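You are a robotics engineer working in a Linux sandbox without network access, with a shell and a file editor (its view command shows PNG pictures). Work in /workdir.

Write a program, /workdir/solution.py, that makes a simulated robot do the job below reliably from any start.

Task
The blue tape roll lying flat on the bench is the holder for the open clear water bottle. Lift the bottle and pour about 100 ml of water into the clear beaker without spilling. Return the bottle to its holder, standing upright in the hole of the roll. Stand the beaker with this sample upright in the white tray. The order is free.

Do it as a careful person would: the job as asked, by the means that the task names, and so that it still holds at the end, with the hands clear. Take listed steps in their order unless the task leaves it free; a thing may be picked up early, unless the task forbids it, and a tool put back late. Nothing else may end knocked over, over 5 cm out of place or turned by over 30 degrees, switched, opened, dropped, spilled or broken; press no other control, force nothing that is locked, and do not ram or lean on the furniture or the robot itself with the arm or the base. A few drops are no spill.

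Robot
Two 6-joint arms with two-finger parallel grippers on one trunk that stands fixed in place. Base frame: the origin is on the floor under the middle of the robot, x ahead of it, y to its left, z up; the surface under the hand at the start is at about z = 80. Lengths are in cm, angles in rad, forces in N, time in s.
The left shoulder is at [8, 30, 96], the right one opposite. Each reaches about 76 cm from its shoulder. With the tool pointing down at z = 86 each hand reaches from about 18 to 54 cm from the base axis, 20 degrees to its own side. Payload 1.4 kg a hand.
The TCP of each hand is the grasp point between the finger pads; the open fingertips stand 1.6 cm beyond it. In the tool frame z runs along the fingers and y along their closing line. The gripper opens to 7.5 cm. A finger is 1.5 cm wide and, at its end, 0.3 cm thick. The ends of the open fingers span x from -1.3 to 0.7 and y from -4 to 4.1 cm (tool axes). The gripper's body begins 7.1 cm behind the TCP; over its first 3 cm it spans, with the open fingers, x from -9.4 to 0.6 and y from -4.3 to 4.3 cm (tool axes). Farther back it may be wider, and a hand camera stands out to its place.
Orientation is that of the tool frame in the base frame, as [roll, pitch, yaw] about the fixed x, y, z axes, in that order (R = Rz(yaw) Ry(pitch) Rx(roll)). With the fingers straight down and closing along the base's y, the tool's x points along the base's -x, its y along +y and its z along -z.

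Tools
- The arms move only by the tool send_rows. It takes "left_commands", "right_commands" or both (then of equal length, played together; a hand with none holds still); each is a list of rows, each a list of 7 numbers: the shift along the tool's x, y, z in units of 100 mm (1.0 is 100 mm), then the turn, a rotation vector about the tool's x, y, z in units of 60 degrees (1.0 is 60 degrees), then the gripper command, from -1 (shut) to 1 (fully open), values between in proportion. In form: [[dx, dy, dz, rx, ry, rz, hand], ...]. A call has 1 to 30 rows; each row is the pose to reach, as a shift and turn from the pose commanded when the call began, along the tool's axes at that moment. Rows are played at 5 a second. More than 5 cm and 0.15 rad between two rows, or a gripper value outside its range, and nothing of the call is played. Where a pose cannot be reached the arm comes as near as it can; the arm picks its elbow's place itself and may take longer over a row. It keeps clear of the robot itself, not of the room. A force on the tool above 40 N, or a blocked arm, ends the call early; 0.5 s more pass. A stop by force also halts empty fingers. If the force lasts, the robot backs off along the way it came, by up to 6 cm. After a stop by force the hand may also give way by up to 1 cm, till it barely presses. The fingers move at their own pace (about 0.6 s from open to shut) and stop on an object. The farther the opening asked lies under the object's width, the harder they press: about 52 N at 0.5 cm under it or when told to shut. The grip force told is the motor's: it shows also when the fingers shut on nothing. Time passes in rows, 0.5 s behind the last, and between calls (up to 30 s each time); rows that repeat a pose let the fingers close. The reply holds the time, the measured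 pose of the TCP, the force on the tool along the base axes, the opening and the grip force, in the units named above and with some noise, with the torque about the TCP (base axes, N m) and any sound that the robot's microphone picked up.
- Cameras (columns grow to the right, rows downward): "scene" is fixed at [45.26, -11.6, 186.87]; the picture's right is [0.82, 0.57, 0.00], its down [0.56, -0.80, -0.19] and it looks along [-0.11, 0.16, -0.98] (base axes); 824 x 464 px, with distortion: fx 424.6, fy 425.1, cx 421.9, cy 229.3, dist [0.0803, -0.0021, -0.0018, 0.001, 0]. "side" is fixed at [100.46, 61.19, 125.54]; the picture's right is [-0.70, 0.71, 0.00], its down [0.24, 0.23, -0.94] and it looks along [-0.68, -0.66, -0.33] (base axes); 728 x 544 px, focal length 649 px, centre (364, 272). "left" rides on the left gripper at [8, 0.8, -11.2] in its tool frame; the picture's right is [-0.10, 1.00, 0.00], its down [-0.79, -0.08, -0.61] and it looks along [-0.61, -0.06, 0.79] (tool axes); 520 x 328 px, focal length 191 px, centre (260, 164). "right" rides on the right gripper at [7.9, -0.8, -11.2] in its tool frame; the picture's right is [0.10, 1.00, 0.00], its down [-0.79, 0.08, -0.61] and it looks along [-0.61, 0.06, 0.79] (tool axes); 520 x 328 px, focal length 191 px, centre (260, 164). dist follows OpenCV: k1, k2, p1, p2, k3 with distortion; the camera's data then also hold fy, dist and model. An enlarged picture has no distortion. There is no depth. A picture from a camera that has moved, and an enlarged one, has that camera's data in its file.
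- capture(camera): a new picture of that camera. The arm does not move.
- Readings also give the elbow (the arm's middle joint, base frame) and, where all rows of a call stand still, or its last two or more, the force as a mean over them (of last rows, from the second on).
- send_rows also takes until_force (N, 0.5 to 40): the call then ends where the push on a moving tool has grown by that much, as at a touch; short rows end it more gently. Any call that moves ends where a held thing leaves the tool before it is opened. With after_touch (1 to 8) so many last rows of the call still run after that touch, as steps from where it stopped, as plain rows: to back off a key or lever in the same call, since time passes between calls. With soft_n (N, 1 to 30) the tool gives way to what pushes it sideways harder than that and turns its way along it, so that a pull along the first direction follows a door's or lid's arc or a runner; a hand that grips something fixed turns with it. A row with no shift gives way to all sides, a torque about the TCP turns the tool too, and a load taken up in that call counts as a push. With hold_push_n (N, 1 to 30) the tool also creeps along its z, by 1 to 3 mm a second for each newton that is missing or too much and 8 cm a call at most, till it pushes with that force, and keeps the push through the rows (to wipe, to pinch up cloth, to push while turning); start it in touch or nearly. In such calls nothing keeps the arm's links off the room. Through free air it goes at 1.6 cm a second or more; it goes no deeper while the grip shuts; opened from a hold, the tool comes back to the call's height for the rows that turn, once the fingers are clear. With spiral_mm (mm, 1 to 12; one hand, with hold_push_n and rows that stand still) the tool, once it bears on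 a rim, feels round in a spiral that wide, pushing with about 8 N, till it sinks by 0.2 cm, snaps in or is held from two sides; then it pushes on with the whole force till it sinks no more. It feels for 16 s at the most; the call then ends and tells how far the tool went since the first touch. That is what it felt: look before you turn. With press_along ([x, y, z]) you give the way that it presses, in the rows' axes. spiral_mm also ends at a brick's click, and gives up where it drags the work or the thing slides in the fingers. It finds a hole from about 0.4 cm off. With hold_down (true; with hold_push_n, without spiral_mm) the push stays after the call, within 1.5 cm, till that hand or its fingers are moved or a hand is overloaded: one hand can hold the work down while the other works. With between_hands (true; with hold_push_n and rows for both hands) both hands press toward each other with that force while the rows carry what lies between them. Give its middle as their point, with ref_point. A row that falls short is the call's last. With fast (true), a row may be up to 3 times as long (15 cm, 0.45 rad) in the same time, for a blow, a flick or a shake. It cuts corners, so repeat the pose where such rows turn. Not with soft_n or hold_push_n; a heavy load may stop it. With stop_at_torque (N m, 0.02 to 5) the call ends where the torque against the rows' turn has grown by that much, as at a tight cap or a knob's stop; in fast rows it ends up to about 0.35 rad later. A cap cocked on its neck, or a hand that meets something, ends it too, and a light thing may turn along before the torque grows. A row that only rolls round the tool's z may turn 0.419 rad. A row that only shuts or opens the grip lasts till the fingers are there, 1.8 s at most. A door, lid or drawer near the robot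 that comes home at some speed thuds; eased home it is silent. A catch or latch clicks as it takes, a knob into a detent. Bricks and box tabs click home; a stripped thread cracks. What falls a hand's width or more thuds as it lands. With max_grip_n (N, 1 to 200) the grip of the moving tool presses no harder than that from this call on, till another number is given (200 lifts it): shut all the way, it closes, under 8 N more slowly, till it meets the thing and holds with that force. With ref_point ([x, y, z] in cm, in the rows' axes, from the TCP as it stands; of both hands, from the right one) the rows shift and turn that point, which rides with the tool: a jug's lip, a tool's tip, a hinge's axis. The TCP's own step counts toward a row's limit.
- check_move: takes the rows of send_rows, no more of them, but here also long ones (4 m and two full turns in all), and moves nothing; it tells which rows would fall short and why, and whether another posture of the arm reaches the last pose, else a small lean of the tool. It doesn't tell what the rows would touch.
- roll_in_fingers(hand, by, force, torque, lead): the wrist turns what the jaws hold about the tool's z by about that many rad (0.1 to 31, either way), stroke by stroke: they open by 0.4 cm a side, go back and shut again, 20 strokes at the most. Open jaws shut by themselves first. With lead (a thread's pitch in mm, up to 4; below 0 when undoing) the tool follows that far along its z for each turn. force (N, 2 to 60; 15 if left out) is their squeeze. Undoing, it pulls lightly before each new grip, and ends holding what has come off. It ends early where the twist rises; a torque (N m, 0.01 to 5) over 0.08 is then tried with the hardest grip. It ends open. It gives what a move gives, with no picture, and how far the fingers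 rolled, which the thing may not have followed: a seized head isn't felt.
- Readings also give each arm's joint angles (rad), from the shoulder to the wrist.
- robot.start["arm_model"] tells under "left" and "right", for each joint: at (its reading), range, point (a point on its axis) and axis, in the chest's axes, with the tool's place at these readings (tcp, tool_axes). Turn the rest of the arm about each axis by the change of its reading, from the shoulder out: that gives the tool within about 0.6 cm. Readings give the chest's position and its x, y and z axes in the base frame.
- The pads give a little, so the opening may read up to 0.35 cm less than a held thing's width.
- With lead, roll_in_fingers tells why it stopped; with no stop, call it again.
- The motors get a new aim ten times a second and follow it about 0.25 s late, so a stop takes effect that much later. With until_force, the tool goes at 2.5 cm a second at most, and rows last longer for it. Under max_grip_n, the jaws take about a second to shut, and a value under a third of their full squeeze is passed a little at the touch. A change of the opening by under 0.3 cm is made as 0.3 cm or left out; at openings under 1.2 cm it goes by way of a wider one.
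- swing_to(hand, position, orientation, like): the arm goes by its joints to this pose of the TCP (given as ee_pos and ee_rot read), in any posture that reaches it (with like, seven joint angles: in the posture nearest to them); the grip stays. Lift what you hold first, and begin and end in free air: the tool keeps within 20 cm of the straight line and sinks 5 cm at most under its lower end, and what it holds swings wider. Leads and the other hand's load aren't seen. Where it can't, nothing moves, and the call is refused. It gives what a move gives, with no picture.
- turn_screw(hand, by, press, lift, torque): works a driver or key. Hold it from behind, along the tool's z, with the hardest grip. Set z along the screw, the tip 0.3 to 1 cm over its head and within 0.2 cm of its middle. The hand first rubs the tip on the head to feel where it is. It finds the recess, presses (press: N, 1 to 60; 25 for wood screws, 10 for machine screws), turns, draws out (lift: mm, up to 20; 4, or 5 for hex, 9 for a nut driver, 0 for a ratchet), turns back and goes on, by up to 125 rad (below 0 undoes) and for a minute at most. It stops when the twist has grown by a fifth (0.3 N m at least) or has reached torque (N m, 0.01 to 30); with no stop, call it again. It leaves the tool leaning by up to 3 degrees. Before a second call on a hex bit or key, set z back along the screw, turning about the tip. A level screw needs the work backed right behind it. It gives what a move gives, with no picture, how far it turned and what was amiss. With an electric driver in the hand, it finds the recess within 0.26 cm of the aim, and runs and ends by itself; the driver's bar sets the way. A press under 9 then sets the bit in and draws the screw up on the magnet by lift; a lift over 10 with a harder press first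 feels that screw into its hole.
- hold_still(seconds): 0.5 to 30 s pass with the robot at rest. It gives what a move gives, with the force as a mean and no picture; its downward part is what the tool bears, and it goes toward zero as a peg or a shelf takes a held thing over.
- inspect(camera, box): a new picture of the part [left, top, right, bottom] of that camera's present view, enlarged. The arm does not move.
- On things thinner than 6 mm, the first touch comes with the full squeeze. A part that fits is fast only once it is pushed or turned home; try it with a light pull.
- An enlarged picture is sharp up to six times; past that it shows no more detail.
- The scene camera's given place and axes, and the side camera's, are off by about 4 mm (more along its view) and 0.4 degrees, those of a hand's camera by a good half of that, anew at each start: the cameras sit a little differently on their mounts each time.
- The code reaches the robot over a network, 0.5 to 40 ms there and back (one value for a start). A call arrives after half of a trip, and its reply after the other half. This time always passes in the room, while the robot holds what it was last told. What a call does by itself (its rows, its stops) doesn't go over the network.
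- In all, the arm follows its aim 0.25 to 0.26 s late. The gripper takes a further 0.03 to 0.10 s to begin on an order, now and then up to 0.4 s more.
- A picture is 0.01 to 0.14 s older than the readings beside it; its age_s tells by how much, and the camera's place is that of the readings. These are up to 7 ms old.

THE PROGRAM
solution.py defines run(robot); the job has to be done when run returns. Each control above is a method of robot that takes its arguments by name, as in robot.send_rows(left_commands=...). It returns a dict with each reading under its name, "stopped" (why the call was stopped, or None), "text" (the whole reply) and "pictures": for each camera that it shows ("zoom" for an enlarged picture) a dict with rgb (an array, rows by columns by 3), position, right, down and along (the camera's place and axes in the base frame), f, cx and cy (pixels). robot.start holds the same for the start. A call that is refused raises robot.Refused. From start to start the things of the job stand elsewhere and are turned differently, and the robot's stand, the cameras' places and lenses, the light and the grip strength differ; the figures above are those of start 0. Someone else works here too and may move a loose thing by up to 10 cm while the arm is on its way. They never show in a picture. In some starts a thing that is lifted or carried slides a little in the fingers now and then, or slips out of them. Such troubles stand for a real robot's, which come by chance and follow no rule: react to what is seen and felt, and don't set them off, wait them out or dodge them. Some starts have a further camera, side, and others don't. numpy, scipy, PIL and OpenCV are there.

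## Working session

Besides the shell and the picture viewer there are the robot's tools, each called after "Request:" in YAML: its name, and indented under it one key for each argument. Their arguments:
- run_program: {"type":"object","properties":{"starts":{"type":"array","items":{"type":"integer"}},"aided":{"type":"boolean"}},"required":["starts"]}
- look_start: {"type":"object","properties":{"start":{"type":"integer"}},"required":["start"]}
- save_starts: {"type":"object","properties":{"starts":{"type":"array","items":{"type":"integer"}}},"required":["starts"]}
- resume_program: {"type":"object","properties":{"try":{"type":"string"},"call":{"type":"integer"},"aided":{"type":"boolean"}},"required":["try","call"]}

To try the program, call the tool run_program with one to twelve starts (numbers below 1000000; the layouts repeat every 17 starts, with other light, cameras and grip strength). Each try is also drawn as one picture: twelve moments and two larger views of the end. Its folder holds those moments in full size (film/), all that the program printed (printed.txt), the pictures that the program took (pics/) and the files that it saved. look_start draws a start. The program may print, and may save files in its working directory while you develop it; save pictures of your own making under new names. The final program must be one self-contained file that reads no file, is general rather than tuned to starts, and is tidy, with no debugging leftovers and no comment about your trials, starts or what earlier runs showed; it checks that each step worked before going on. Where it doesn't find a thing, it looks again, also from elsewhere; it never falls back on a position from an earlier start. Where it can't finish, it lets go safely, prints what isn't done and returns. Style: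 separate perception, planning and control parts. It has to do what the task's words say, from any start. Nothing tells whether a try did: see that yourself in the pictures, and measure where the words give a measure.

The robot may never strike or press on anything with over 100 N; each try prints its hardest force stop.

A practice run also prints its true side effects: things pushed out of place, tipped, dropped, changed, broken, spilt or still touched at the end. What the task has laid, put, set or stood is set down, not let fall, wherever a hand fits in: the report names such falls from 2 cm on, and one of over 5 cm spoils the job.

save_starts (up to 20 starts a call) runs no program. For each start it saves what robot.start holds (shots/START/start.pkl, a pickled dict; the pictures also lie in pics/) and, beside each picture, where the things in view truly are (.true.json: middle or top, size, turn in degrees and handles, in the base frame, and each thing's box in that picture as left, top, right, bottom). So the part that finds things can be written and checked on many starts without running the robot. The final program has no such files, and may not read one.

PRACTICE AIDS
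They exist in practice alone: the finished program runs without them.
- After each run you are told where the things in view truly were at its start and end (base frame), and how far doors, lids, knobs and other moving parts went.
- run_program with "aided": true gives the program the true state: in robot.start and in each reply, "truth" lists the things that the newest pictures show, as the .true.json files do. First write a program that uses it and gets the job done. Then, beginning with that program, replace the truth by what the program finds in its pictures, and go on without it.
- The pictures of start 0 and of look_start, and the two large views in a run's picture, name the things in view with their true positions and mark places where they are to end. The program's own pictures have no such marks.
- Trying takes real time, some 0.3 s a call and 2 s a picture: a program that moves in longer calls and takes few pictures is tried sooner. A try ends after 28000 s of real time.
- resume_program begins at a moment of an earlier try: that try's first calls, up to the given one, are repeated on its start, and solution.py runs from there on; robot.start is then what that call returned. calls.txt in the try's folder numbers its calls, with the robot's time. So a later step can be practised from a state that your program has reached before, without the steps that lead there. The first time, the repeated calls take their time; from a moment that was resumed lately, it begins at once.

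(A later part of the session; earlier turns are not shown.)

```bash
cd /workdir && cat src/e_plan.py && cat src/f_job.py && cat harness.py
```

```text
# ======================================================================================================
# Planning: poses for the hands
# ======================================================================================================

BOTTLE_GRASP = (7.5, deg(24))       # height of the fingers on it, and their dip
BEAKER_GRASP = (6.5, deg(45))
POUR_DIP = deg(38)
HAND_CORNERS = np.array([[x, side * y, z] for side in (1, -1) for x, y, z in (
    (0, 4.1, 1.6), (0.6, 5.2, -2.5), (0.6, 6.4, -6.5), (-4.5, 6.4, -6.5), (-9, 6.4, -6.5), (0.6, 2, -9),
    (4.5, 1.5, -12), (9, 1.5, -11.2))])


def clearance(points, things):
    """The least gap between some points and the things on the bench."""
    gaps = [np.maximum(np.linalg.norm(points[:, :2] - thing.foot[:2], axis=1) - thing.radius,
                       points[:, 2] - thing.foot[2] - thing.height).min() for thing in things if thing.pose is not None]
    return min(gaps, default=np.inf)


def best_yaw(arm, target, poses_at, avoid=(), cost=lambda yaw: 0.0, offsets=range(-50, 51, 5)):
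    """The heading for the hand, as near as may be to that of the arm, whose poses are in reach and clear of things."""
    def total(offset):
        yaw, penalty, joints = arm.heading_to(target) + deg(offset), abs(offset), arm.wanted
        for pose in poses_at(yaw):
            joints, miss = arm.joints_for(pose, joints)
            penalty += 1000 * miss + 600 * max(0.0, 0.15 - arm.chain.room(joints))
            penalty += 30 * max(0.0, 1.5 - clearance(apply(pose, HAND_CORNERS), avoid))
        return penalty + cost(yaw)

    return arm.heading_to(target) + deg(min(offsets, key=total))


def grasp_pose(thing, grasp, yaw, back=0.0, up=0.0, more_dip=0.0):
    height, dip = grasp
    return make_pose(thing.foot + (height + up) * UP - back * heading(yaw), attitude(yaw, dip + more_dip))


def carrying_pose(held, foot, yaw):
    """The hand's pose that has a held thing upright with its foot at a point."""
    return make_pose(foot, turn(yaw * UP)) @ inverse(held)


def watching_pose(arm, target, yaw, height, away, dip):
    """The hand's pose that has its camera at a height over the bench and so far from a thing."""
    axes = attitude(yaw, dip)
    return make_pose(spot(target, height) - away * heading(yaw) - axes @ arm.mount[:3, 3], axes)


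def pouring_pose(arm, held, beaker, tilt, swing):
    """The hand's pose that tips the bottle by so much, its lip coming down over the beaker's near half as it tips.

    The wrist rolls it toward the other arm's side; swing turns the hand away from the arm's own heading.
    """
    share = min(1.0, tilt / deg(62))
    dip = BOTTLE_GRASP[1] + share * (POUR_DIP - BOTTLE_GRASP[1])
    rolls = arm.side * np.linspace(0, 2.4, 60)
    tilts = np.arccos(np.clip([(attitude(0, dip, roll) @ held[:3, 2])[2] for roll in rolls], -1, 1))
    roll = np.interp(tilt, np.maximum.accumulate(tilts), rolls)
    over_rim = BEAKER_HEIGHT + 2.2 + 4.0 * np.cos(tilt)
    over_bench = 5.2 + BOTTLE_HEIGHT * np.cos(tilt) + (BOTTLE_RADIUS - MOUTH_RADIUS) * np.sin(tilt)
    yaw = arm.heading_to(beaker) + swing
    for _ in range(3):
        lip = spot(beaker, max(over_rim, over_bench)) + (1.2 + 9 * (1 - share)) * heading(yaw + arm.side * deg(90))
        axes = attitude(yaw, dip, roll)
        along = axes @ held[:3, 2]
        mouth = lip + MOUTH_RADIUS * unit(UP - along * along[2])
        pose = make_pose(mouth - axes @ apply(held, BOTTLE_HEIGHT * UP), axes)
        yaw = arm.heading_to(apply(pose, arm.wrist)) + swing
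    return pose


# ======================================================================================================
# Control: the job
# ======================================================================================================

class Job:
    def __init__(self, robot):
        self.robot = robot
        self.scene = View(robot.start["pictures"]["scene"])
        self.pourer, self.helper = Arm(robot, "right"), Arm(robot, "left")
        self.roll = Thing("tape roll", roll_outlines, roll_outlines, None, ROLL_RADIUS, ROLL_HEIGHT)
        self.bottle = Thing("bottle", collar_outlines, collar_outlines, bottle_body_outlines, BOTTLE_RADIUS, BOTTLE_HEIGHT)
        self.beaker = Thing("beaker", rim_outlines, beaker_outlines, beaker_outlines, BEAKER_RADIUS + 0.5, BEAKER_HEIGHT)
        self.tray = Thing("tray", tray_outlines, tray_outlines, None, 9.0, TRAY_HEIGHT, tuple(deg(range(0, 180, 5))))
        self.volume = 0.0

    # ---- looking from above ----

    def close_look(self, thing, pose):
        reply = self.robot.inspect(camera="scene", box=self.scene.box_round(thing.hull(pose, 2.5)))
        return thing.refined(View(reply["pictures"]["zoom"]), pose)

    def still_there(self, thing):
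        pose, seen = self.close_look(thing, thing.pose)
        return seen > 0.3 and distance(pose[:3, 3], thing.foot) < 0.3

    def find(self, *things):
        view = View(self.robot.capture(camera="scene")["pictures"]["scene"])
        for thing in things:
            for guess in thing.guesses(view):
                pose, seen = self.close_look(thing, guess)
                if seen > 0.5:
                    thing.pose = pose
                    break
            else:
                raise Trouble(f"the {thing.name} is not to be seen")

    # ---- moves that both hands make ----

    def park(self, arm):
        here = arm.pose()
        above = make_pose(spot(here[:3, 3] - 2 * heading(arm.heading_to(here[:3, 3])), 20),
                          attitude(arm.heading_to(here[:3, 3]), min(deg(75), np.arcsin(-here[2, 2]))))
        rest = make_pose([28, 40 * arm.side, BENCH_Z + 21], attitude(0.4 * arm.side, deg(60)))
        arm.move(above, rest)

    def grasp(self, arm, thing, style, landmarks, avoid, weight, force):
        yaw = best_yaw(arm, thing.foot, lambda yaw: [grasp_pose(thing, style, yaw, back) for back in (8, 4, 0)], avoid)
        arm.move(grasp_pose(thing, style, yaw, 10, thing.height + 4 - style[0], deg(50) - style[1]))
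        if not self.still_there(thing):
            raise Trouble(f"the {thing.name} has been moved")
        points = np.vstack([t.hull(t.pose, 4) for t in landmarks])
        if not arm.calibrate(arm.look(points), landmarks, search=4.0):
            raise Trouble(f"the {arm.name} hand does not see the {thing.name}")
        for back, up, within in ((8, 2, None), (5, 0, 0.2), (2.5, 0, 0.12)):
            arm.move(grasp_pose(thing, style, yaw, back, up), pace=8, within=within)
            points = np.vstack([t.hull(t.pose, 1) for t in landmarks])
            if not arm.calibrate(arm.look(points), landmarks):
                raise Trouble(f"the {thing.name} has been moved")
        arm.move(grasp_pose(thing, style, yaw, 2.5), pace=4, within=0.12)
        arm.move(grasp_pose(thing, style, yaw), pace=4)
        arm.set_grip(-1, force)
        if not arm.holds():
            raise Trouble(f"the fingers missed the {thing.name}")
        arm.held = inverse(arm.pose()) @ make_pose(thing.foot, turn(yaw * UP))
        arm.held[1, 3] -= apply(arm.held, style[0] * UP)[1]
        arm.load_point = apply(arm.held, 0.6 * style[0] * UP)
        here = arm.pose()
        arm.shift_load(shifted(here, 0.5 * UP), weight)
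        arm.set_load(weight, 0.5)
        arm.move(shifted(here, 4 * UP), pace=4, within=0.3)
        arm.review_hold(arm.look(thing.hull(arm.pose() @ arm.held, 1)), thing)
        arm.move(shifted(here, 7 * UP), pace=6)

    def set_down(self, arm, foot, yaw):
        arm.play(arm.route([carrying_pose(arm.held, foot + 0.8 * UP, yaw)], pace=3))
        arm.shift_load(carrying_pose(arm.held, foot - 0.3 * UP, yaw), 0.0)
        return (arm.pose() @ arm.held)[2, 3] - foot[2] < 1.2

    def let_go(self, arm):
        arm.set_grip(1, 30)
        arm.held = None
        arm.learn()
        here = arm.pose()
        back = -unit(here[:3, 2] * [1, 1, 0])
        arm.wanted = arm.joints
        arm.move(shifted(here, 3 * back + 0.5 * UP), shifted(here, 8 * back + 3 * UP), pace=5)

    # ---- the steps ----

    def watch_beaker(self):
        arm, beaker = self.helper, self.beaker

        def stations(yaw):
            return [watching_pose(arm, beaker.foot, yaw, *station) for station in ((24, 24, deg(60)), (18, 24, deg(55)))]

        def hidden(yaw):
            sight = beaker.foot + np.linspace(3.5, 7, 4)[:, None] * -heading(yaw)
            return 10 * max(0.0, -clearance(sight, [self.tray]))

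        high, low = stations(best_yaw(arm, beaker.foot, stations, cost=hidden, offsets=range(-40, 16, 5)))
        arm.move(high)
        if not self.still_there(beaker):
            raise Trouble("the beaker has been moved")
        if not arm.calibrate(arm.look(beaker.hull(beaker.pose, 5)), [beaker], search=4.0):
            raise Trouble("the left hand does not see the beaker")
        arm.move(low, within=0.3)
        for points in (np.vstack([beaker.hull(beaker.pose, 2), self.roll.hull(self.roll.pose, 2)]), beaker.hull(beaker.pose, 1)):
            if not arm.calibrate(arm.look(points), [beaker, self.roll]):
                raise Trouble("the beaker has been moved")

    def watch_pour(self):
        """Where the bottle's neck is against where it is thought to be, and how much water is in the beaker."""
        bottle = self.pourer.pose() @ self.pourer.held
        view = self.helper.look(np.vstack([self.beaker.hull(self.beaker.pose, 0.5),
                                           circle(bottle, 3.0, COLLAR_HEIGHT, full_circle(8))[0]]))
        fit = fit_outlines(lambda shift: collar_outlines(view, shifted(bottle, shift)), np.zeros(3), 0.6 ** 2 * np.eye(3),
                           [0.5, 0.3, 0.2], locked_on(lambda shift: collar_outlines(view, shifted(bottle, shift)),
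                                                      np.zeros(3), np.eye(3), 2.5))
        return (fit.values if fit.seen[0] > 0.4 else None), water_seen(view, self.beaker.pose)

    def pour(self):
        arm, foot = self.pourer, self.beaker.foot
        radial = arm.heading_to(foot)
        swing = best_yaw(arm, foot, lambda yaw: [pouring_pose(arm, arm.held, foot, deg(t), yaw - radial) for t in (50, 94)],
                         offsets=range(-30, 31, 5)) - radial
        off = np.zeros(3)

        def pose(tilt):
            return shifted(pouring_pose(arm, arm.held, foot, deg(tilt), swing), -off)

        arm.move(*map(pose, (8, 20, 32, 44, 56)), pace=10, within=0.3)
        tilt = 56
        while tilt < 96:
            seen_off, (volume, score) = self.watch_pour()
            off = off if seen_off is None else seen_off
            if score > 0.3:
                arm.trim[6] -= (volume - self.volume) * 0.0098
                self.volume = volume
            if self.volume > SAMPLE_ML - 5:
                break
            tilt += 6 if tilt < 66 else np.clip(0.7 * (SAMPLE_ML - self.volume) / 15, 0.3, 2.2)
            arm.move(pose(tilt), pace=6, hold=10 * (tilt > 66))
        arm.move(*map(pose, (tilt - 10, 62)), pace=12, hold=10)
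        self.watch_pour()
        arm.move(*map(pose, (56, 44, 32, 20, 8)), pace=10)
        self.helper.look(self.beaker.hull(self.beaker.pose, 0.3))

    def return_bottle(self):
        arm, roll = self.pourer, self.roll
        yaw = best_yaw(arm, roll.foot, lambda yaw: [carrying_pose(arm.held, roll.foot, yaw)], [self.beaker])
        arm.move(carrying_pose(arm.held, roll.foot + 7 * UP, yaw), pace=10)
        for height in (4.5, 3.4):
            arm.move(carrying_pose(arm.held, roll.foot + height * UP, yaw), pace=5, within=0.12)
            view = arm.look(np.vstack([roll.hull(roll.pose, 0.5), self.bottle.hull(arm.pose() @ arm.held, 0)[:12] + 6 * UP]))
            if not arm.calibrate(view, [roll]):
                raise Trouble("the roll has been moved")
            arm.review_hold(view.placed(arm.pose() @ arm.mount), self.bottle)
        arm.move(carrying_pose(arm.held, roll.foot + 3.2 * UP, yaw), pace=4, within=0.1)
        if not self.set_down(arm, roll.foot, yaw):
            raise Trouble("the bottle does not go into the roll")
        self.let_go(arm)

    def stand_beaker(self):
        arm, tray = self.helper, self.tray
        floor = tray.foot + TRAY_FLOOR * UP
        yaw = best_yaw(arm, floor, lambda yaw: [carrying_pose(arm.held, floor + up * UP, yaw) for up in (6, 0)])
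        arm.move(carrying_pose(arm.held, floor + 6 * UP, yaw), pace=8, within=0.3)
        self.still_there(tray)
        view = arm.look()
        arm.calibrate(view, [tray])
        arm.review_hold(view.placed(arm.pose() @ arm.mount), self.beaker)
        arm.move(carrying_pose(arm.held, floor + 2.5 * UP, yaw), pace=5, within=0.2)
        if not self.set_down(arm, floor, yaw):
            raise Trouble("the beaker does not come down in the tray")
        arm.look()
        self.let_go(arm)

    def do(self):
        for arm in (self.pourer, self.helper):
            self.park(arm)
        self.find(self.roll, self.bottle, self.beaker, self.tray)
        self.watch_beaker()
        self.grasp(self.pourer, self.bottle, BOTTLE_GRASP, [self.roll, self.bottle], [self.beaker], 2.7, 40)
        self.pour()
        self.return_bottle()
        self.park(self.pourer)
        self.grasp(self.helper, self.beaker, BEAKER_GRASP, [self.beaker], [self.bottle, self.tray], 2.0, 25)
        self.stand_beaker()
        self.park(self.helper)
        self.find(self.roll, self.bottle, self.beaker, self.tray)


def run(robot):
    try:
        Job(robot).do()
    except Trouble as trouble:
        print("Not done:", trouble)


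# ---- development harness (never part of the final program) ----
import pickle as _pk, sys as _sys
class _Rec:
    def __init__(s, r):
        s._r=r; s.start=r.start; s.Refused=r.Refused; s.log=[('start',{},s._strip(r.start))]; s.pos={}
    def _strip(s,rep):
        d={k:v for k,v in rep.items() if k!='pictures'}
        d['pictures']={c:{k:v for k,v in p.items() if k!='rgb'} for c,p in rep.get('pictures',{}).items()}
        return d
    def __getattr__(s,n):
        def call(**kw):
            rep=getattr(s._r,n)(**kw); s.log.append((n,kw,s._strip(rep)))
            if rep.get('stopped'): note('STOP',rep['stopped'])
            extra=[l for l in rep['text'].split('\n') if 'sound' in l or 'heard' in l or 'reach' in l]
            if extra: note('TEXT',extra)
            for t in rep.get('truth',[]):
                if 'centre' in t and t['name'] in _N.values():
                    old=s.pos.get(t['name']);s.pos[t['name']]=t['centre']
                    if old and n!='send_rows' and distance(old,t['centre'])>1.5 and t['foot_top_z'][0]<80.1: note('MOVED?',t['name'],old,t['centre'])
            return rep
        return call
_R=None;_J=None;_X=[]
_N={'tape roll':'masking tape','bottle':'rinse water bottle','beaker':'lab beaker','tray':'weighing tray'}
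def truth(name):
    for n,kw,rep in _R.log[::-1]:
        for t in rep.get('truth',[]):
            if t['name']==_N[name] and 'centre' in t: return t
def note(*a):
    with np.printoptions(precision=2,suppress=True,linewidth=200):
        print(f'[{len(_R.log)-1}]',*[round(float(v),2) if isinstance(v,(float,np.floating)) else v for v in a],file=open('trace.txt','a'))
def _vs(name,P):
    t=truth(name)
    if not t: return ''
    h={'bottle':8.4,'beaker':4.75}.get(name,0);d=apply(P,h*UP)-t['centre']
    return f"vs[{d[0]:+.2f} {d[1]:+.2f}"+(f" {d[2]:+.2f}] tilt {np.degrees(np.arccos(min(1,P[2,2]))):.1f}/{t['tilt']}" if h else ']')
_last=[None]
_fo=fit_outlines
def fit_outlines(*a,**k):
    _last[0]=_fo(*a,**k);return _last[0]
def _wrap(cls,name,after):
    if not hasattr(cls,name): return
    f=getattr(cls,name)
    def g(s,*a,**k):
        r=f(s,*a,**k);after(s,r,*a,**k);return r
    setattr(cls,name,g)
def _keep(tag,view,**k): _X.append(dict(tag=tag,call=len(_R.log)-1,pose=view.pose,**k))
_wrap(Job,'close_look',lambda s,r,t,p:note('scene',t.name,r[0][:2,3],r[1],_vs(t.name,r[0])))
def _cal(s,r,view,things,search=0):
    note('cal',s.name,things[0].name,r,np.array(_last[0].seen),np.degrees(s.error[:6]),s.pose()[:3,3]-s.pose(np.zeros(9))[:3,3],'d',(s.pose()@s.mount)[:3,3]-view.eye)
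    _keep('cal',view,after=s.pose()@s.mount,things={t.name:t.pose for t in things},ok=r)
_wrap(Arm,'calibrate',_cal)
def _rev(s,r,view,thing):
    f=_last[0];note('hold',thing.name,np.array(f.seen),f.values[:3],np.degrees(f.values[3:]),'W',s.weight,'open',s.opening,_vs(thing.name,s.pose()@s.held))
    _keep('hold',view,name=thing.name,thing=s.pose()@s.held,hand=s.pose())
_wrap(Arm,'review_hold',_rev)
_ws=water_seen
def water_seen(view,beaker,*a,**k):
    r=_ws(view,beaker,*a,**k);P=_J.pourer.pose()@_J.pourer.held if _J.pourer.held is not None else np.eye(4)
    _keep('water',view,beaker=beaker,bottle=P);return r
_wrap(Job,'watch_pour',lambda s,r,*a:note('pour t',[l[2]['time'] for l in _R.log if 'time' in l[2]][-1],*[np.array(x) if isinstance(x,tuple) else x for x in r],'W',s.pourer.weight,_vs('bottle',s.pourer.pose()@s.pourer.held)))
_wrap(Job,'set_down',lambda s,r,arm,foot,yaw:note('down',r,(arm.pose()@arm.held)[:3,3]-foot))
_wrap(Job,'__init__',lambda s,r,robot:globals().__setitem__('_J',s))
_run=run
def run(robot):
    global _R
    _R=_Rec(robot)
    try: _run(_R)
    finally: _pk.dump(_R.log,open('log.pkl','wb'));_pk.dump(_X,open('views.pkl','wb'))
```

```bash
cd /workdir && cat dev.py t5.py t6.py t2.py && ls runs && cat runs/011*/trace.txt | head -80
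```

```text
import pickle,json,glob,os,cv2,numpy as np
np.set_printoptions(precision=2,suppress=True,linewidth=200)
def src(*names):
    g={}
    exec(''.join(open('/workdir/src/'+n).read() for n in names),g);return g
def loadpic(path):
    p=json.load(open(path[:-4]+'.json'));p['rgb']=cv2.imread(path)[:,:,::-1].copy();return p
def draw(view,outlines,s=2,col=(0,0,255),im=None):
    if im is None: im=cv2.resize(view.rgb[:,:,::-1],None,fx=s,fy=s,interpolation=cv2.INTER_CUBIC)
    for o in outlines:
        for q in o.view.project(o.points):
            cv2.circle(im,(int((q[0]+.5)*s*4-2),int((q[1]+.5)*s*4-2)),5,col,-1,cv2.LINE_AA,2)
    return im
def shot_truth(s):
    out={}
    for f in sorted(glob.glob(f'/workdir/shots/{s}/pics/*.true.json')):
        T=json.load(open(f));T=T if isinstance(T,list) else T.get('things',T)
        for t in T:
            if 'centre' in t: out[{'weighing tray':'tray','lab beaker':'beaker','rinse water bottle':'bottle','masking tape':'roll'}.get(t['name'],t['name'])]=t
    return out
def views(run):
    L=pickle.load(open(run+'/log.pkl','rb'));X=pickle.load(open(run+'/views.pkl','rb'))
    files=sorted(glob.glob(run+'/pics/*.png'));files=[f for f in files if not os.path.basename(f).startswith('000')]
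    calls=[i for i,l in enumerate(L) if i and l[2]['pictures']];m=dict(zip(calls,files))
    for x in X:
        c=max(k for k in calls if k<=x['call']);x['file']=m[c];x['truth']={t['name']:t for t in L[c][2].get('truth',[]) if 'centre' in t}
    return X,L,m
def vw(g,x,key='pose'): return g['View'](loadpic(x['file'])).placed(x[key])
from dev import *
import sys
from mont import mont
X,L,m=views(sys.argv[1]);ims=[]
for c,f in m.items():
    if int(sys.argv[2])<=c<=int(sys.argv[3]):
        im=cv2.imread(f);im=cv2.resize(im,(520,im.shape[0]*520//im.shape[1]),interpolation=cv2.INTER_AREA);cv2.putText(im,str(c),(3,16),0,.6,(0,0,255),2);ims.append(im)
mont(ims,int(sys.argv[4]) if len(sys.argv)>4 else 4,'v/a.png',int(sys.argv[5]) if len(sys.argv)>5 else None)
from dev import *
import sys
from mont import mont
g=src('a_geometry.py','b_vision.py','c_things.py');globals().update(g)
OL={'tape roll':roll_outlines,'bottle':collar_outlines,'beaker':beaker_outlines,'tray':tray_outlines}
ims=[]
for a in sys.argv[3:]:
    run,cs=a.split(':');X,L,m=views(glob.glob('runs/'+run+'*')[0])
    for x in X:
        if str(x['call']) in cs.split(','):
            if x['tag']=='cal':
                v=vw(g,x);im=draw(v,[o for n,p in x['things'].items() for o in OL[n](v,p)],2,(0,200,0))
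                v=vw(g,x,'after');im=draw(v,[o for n,p in x['things'].items() for o in OL[n](v,p)],2,im=im)
            elif x['tag']=='hold':
                v=vw(g,x);im=draw(v,{'bottle':bottle_body_outlines,'beaker':beaker_outlines}[x['name']](v,x['thing']),2)
            else:
                v=vw(g,x);im=draw(v,beaker_outlines(v,x['beaker']),2)
            ims.append(im)
mont(ims,int(sys.argv[1]),'v/a.png',int(sys.argv[2]))
from dev import *
import time
g=src('a_geometry.py','b_vision.py','c_things.py');globals().update(g)
TH={'roll':Thing('roll',roll_outlines,0,0,5.6,2.5),'bottle':Thing('bottle',collar_outlines,0,0,3.4,16.8),'beaker':Thing('beaker',rim_outlines,0,0,3.6,9.5),'tray':Thing('tray',tray_outlines,0,0,9.2,3.5,tuple(deg(np.arange(0,180,5))))}
for s in range(20):
    st=pickle.load(open(f'shots/{s}/start.pkl','rb'));v=View(st['pictures']['scene']);T=shot_truth(s)
    line=f'{s:2d}'
    for k,t in TH.items():
        t0=time.time();G=t.guesses(v);dt=time.time()-t0
        R=[t.refined(v,p) for p in G]
        line+=f' | {k[:2]} '+' '.join((f"[{(p[:2,3]-T[k]['centre'][:2])[0]:+.1f} {(p[:2,3]-T[k]['centre'][:2])[1]:+.1f}]" if distance(p[:2,3],T[k]['centre'][:2])<2 else 'X')+f'{q:.2f}' for p,q in R)
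    print(line,f'{dt:.1f}s')
002_start0
003_start5
003_start8
004_start0
004_start2
004_start4
005_start0
006_start0
006_start2
007_start0
008_start0
008_start1
008_start8
009_start1
010_start1
011_start2
011_start8
[4] scene tape roll [ 48.9  -23.88] 0.88 vs[+0.40 +0.12]
[5] scene bottle [ 48.38 -23.87] 1.0 vs[+0.38 +0.13 +0.00] tilt 0.0/0
[6] scene beaker [44.07 -2.72] 0.95 vs[+0.47 +0.08 +0.05] tilt 0.0/0
[7] scene tray [44.15 24.52] 1.0 vs[+0.45 -0.18]
[9] scene beaker [44.06 -2.73] 0.95 vs[+0.46 +0.07 +0.05] tilt 0.0/0
[10] cal left beaker True [0.22 0.45 0.12] [ 0.31  0.24  0.12 -0.69  0.7  -4.45] [ 0.19 -0.82 -0.27] d [ 0.57 -0.44 -0.29]
[12] cal left beaker True [0.12 0.5  0.16 0.   0.08] [ 0.31  0.25  0.08 -0.2   0.28 -5.04] [ 0.22 -0.73 -0.3 ] d [0.21 0.14 0.08]
[13] cal left beaker True [0.16 0.52 0.16 0.   0.09] [ 0.3   0.27  0.11 -0.17  0.03 -4.73] [ 0.2  -0.7  -0.37] d [-0.01  0.04 -0.06]
[15] scene bottle [ 48.39 -23.86] 1.0 vs[+0.39 +0.14 +0.00] tilt 0.0/0
[16] cal right tape roll True [0.58 0.29 0.66] [-0.13 -0.36 -0.2  -2.27 -0.73  3.29] [0.17 0.   0.78] d [-0.05  0.33  0.09]
[18] cal right tape roll True [0.33 0.46 0.47] [-0.12 -0.25  0.01 -2.58 -0.91  3.03] [-0.14  0.02  1.1 ] d [-0.16 -0.04  0.05]
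[21] cal right tape roll True [0.19 0.62 0.53] [-0.12 -0.28  0.16 -2.55 -0.91  2.98] [-0.15  0.03  1.18] d [-0.02  0.01  0.09]
[24] cal right tape roll True [0.21 0.65 0.19] [-0.08 -0.33  0.26 -2.43 -0.88  3.07] [-0.24  0.14  1.19] d [-0.1   0.12  0.05]
[34] hold bottle [0.84 0.67] [-0.18 -0.05 -0.07] [ 0.07 -1.96 -0.14] W 2.87 open 6.64 vs[+0.33 -0.02 +0.36] tilt 1.9/0
[39] pour t 44.8 None [205.33   0.41] W 2.69 vs[+0.41 +0.06 +0.31] tilt 56.1/57
[41] pour t 49.5 None [211.18   0.41] W 0.74 vs[+0.33 +0.26 +0.33] tilt 61.4/63
[48] cal right tape roll False [0.25 0.21] [-0.08 -0.33  0.26 -2.43 -0.88  3.07] [-0.21  0.14  1.16] d [0. 0. 0.]
[4] scene tape roll [ 43.33 -13.76] 0.83 vs[-0.17 +0.24]
[5] scene bottle [ 42.87 -13.78] 1.0 vs[-0.13 +0.22 +0.00] tilt 0.0/0
[6] scene beaker [41.06  7.94] 0.94 vs[-0.24 -0.06 +0.05] tilt 0.0/0
[7] scene tray [43.8  20.98] 0.75 vs[-0.10 -0.12]
[9] scene beaker [41.06  7.94] 0.94 vs[-0.24 -0.06 +0.05] tilt 0.0/0
[10] cal left beaker True [0.58 0.95 0.69] [-0.03  0.41  0.27  2.83 -0.22  0.39] [-0.43  0.31 -0.67] d [-0.12  0.09  0.08]
[12] cal left beaker True [0.36 0.57 0.78 0.   0.51] [ 0.01  0.38  0.47  2.12 -1.2  -0.55] [-0.55  0.82 -0.84] d [ 0.01  0.81 -0.1 ]
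[13] cal left beaker True [0.38 0.66 0.72 0.   0.29] [ 0.01  0.38  0.49  2.05 -1.11 -0.47] [-0.57  0.81 -0.85] d [-0.04 -0.03 -0.02]
[15] scene bottle [ 42.87 -13.77] 1.0 vs[-0.13 +0.23 +0.00] tilt 0.0/0
[16] cal right tape roll True [0.62 0.56 0.56] [ 0.26 -0.18 -0.17 -1.33  1.38 -5.26] [-0.01  0.34  0.54] d [ 0.07 -0.22  0.18]
[18] cal right tape roll True [0.6  0.62 0.62] [ 0.29 -0.09  0.07 -2.03  1.23 -5.43] [-0.39  0.31  0.83] d [-0.21 -0.02  0.08]
[21] cal right tape roll True [0.33 0.65 0.56] [ 0.28 -0.04  0.12 -1.97  1.21 -5.47] [-0.35  0.23  0.84] d [ 0.03 -0.09  0.03]
[25] cal right tape roll True [0.4  0.64 0.34] [ 0.32 -0.12  0.19 -1.96  1.2  -5.43] [-0.43  0.36  0.9 ] d [-0.08  0.12  0.06]
[33] hold bottle [0.91 0.83] [-0.31  0.02 -0.17] [-0.11 -1.52  0.25] W 2.7 open 6.51 vs[-0.16 +0.20 +0.35] tilt 1.7/0
[38] pour t 44.1 [ 0.3  -0.16 -0.81] [0.   0.61] W 2.56 vs[-0.02 +0.29 +0.59] tilt 56.1/57
[40] pour t 45.7 [ 0.3  -0.26 -0.84] [0.   0.62] W 2.56 vs[-0.09 +0.43 +0.59] tilt 61.9/63
[42] pour t 49.3 [ 0.34 -0.27 -0.87] [0.   0.62] W 2.55 vs[-0.15 +0.45 +0.53] tilt 68.2/69
[44] pour t 52.2 [ 0.33 -0.24 -0.86] [0.   0.62] W 2.55 vs[-0.15 +0.45 +0.60] tilt 70.4/71
[46] pour t 55.2 [ 0.12 -0.12 -0.84] [0.   0.61] W 2.55 vs[-0.03 +0.35 +0.52] tilt 72.7/74
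[48] pour t 58.1 [-0.09  0.04 -0.81] [0.   0.61] W 2.55 vs[-0.01 +0.21 +0.58] tilt 74.6/76
[50] pour t 61.1 [-0.25  0.19 -0.81] [0.  0.6] W 2.55 vs[+0.09 +0.24 +0.58] tilt 76.6/78
[52] pour t 64.0 [-0.3   0.2  -0.83] [0.   0.59] W 2.55 vs[+0.05 +0.23 +0.60] tilt 78.9/80
[54] pour t 67.0 [-0.41  0.27 -0.85] [0.   0.58] W 2.55 vs[+0.06 +0.25 +0.52] tilt 81.2/82
[56] pour t 70.0 [-0.32  0.19 -0.91] [220.36   0.42] W 2.55 vs[-0.02 +0.19 +0.58] tilt 83.4/85
[58] pour t 74.3 [ 0.15 -0.08 -0.89] [5.01 0.84] W 0.26 vs[-0.06 +0.31 +0.64] tilt 61.3/62
[69] cal right tape roll False [0.27 0.15] [ 0.32 -0.12  0.19 -1.96  1.2  -5.43] [-0.3   0.38  0.86] d [0. 0. 0.]
```

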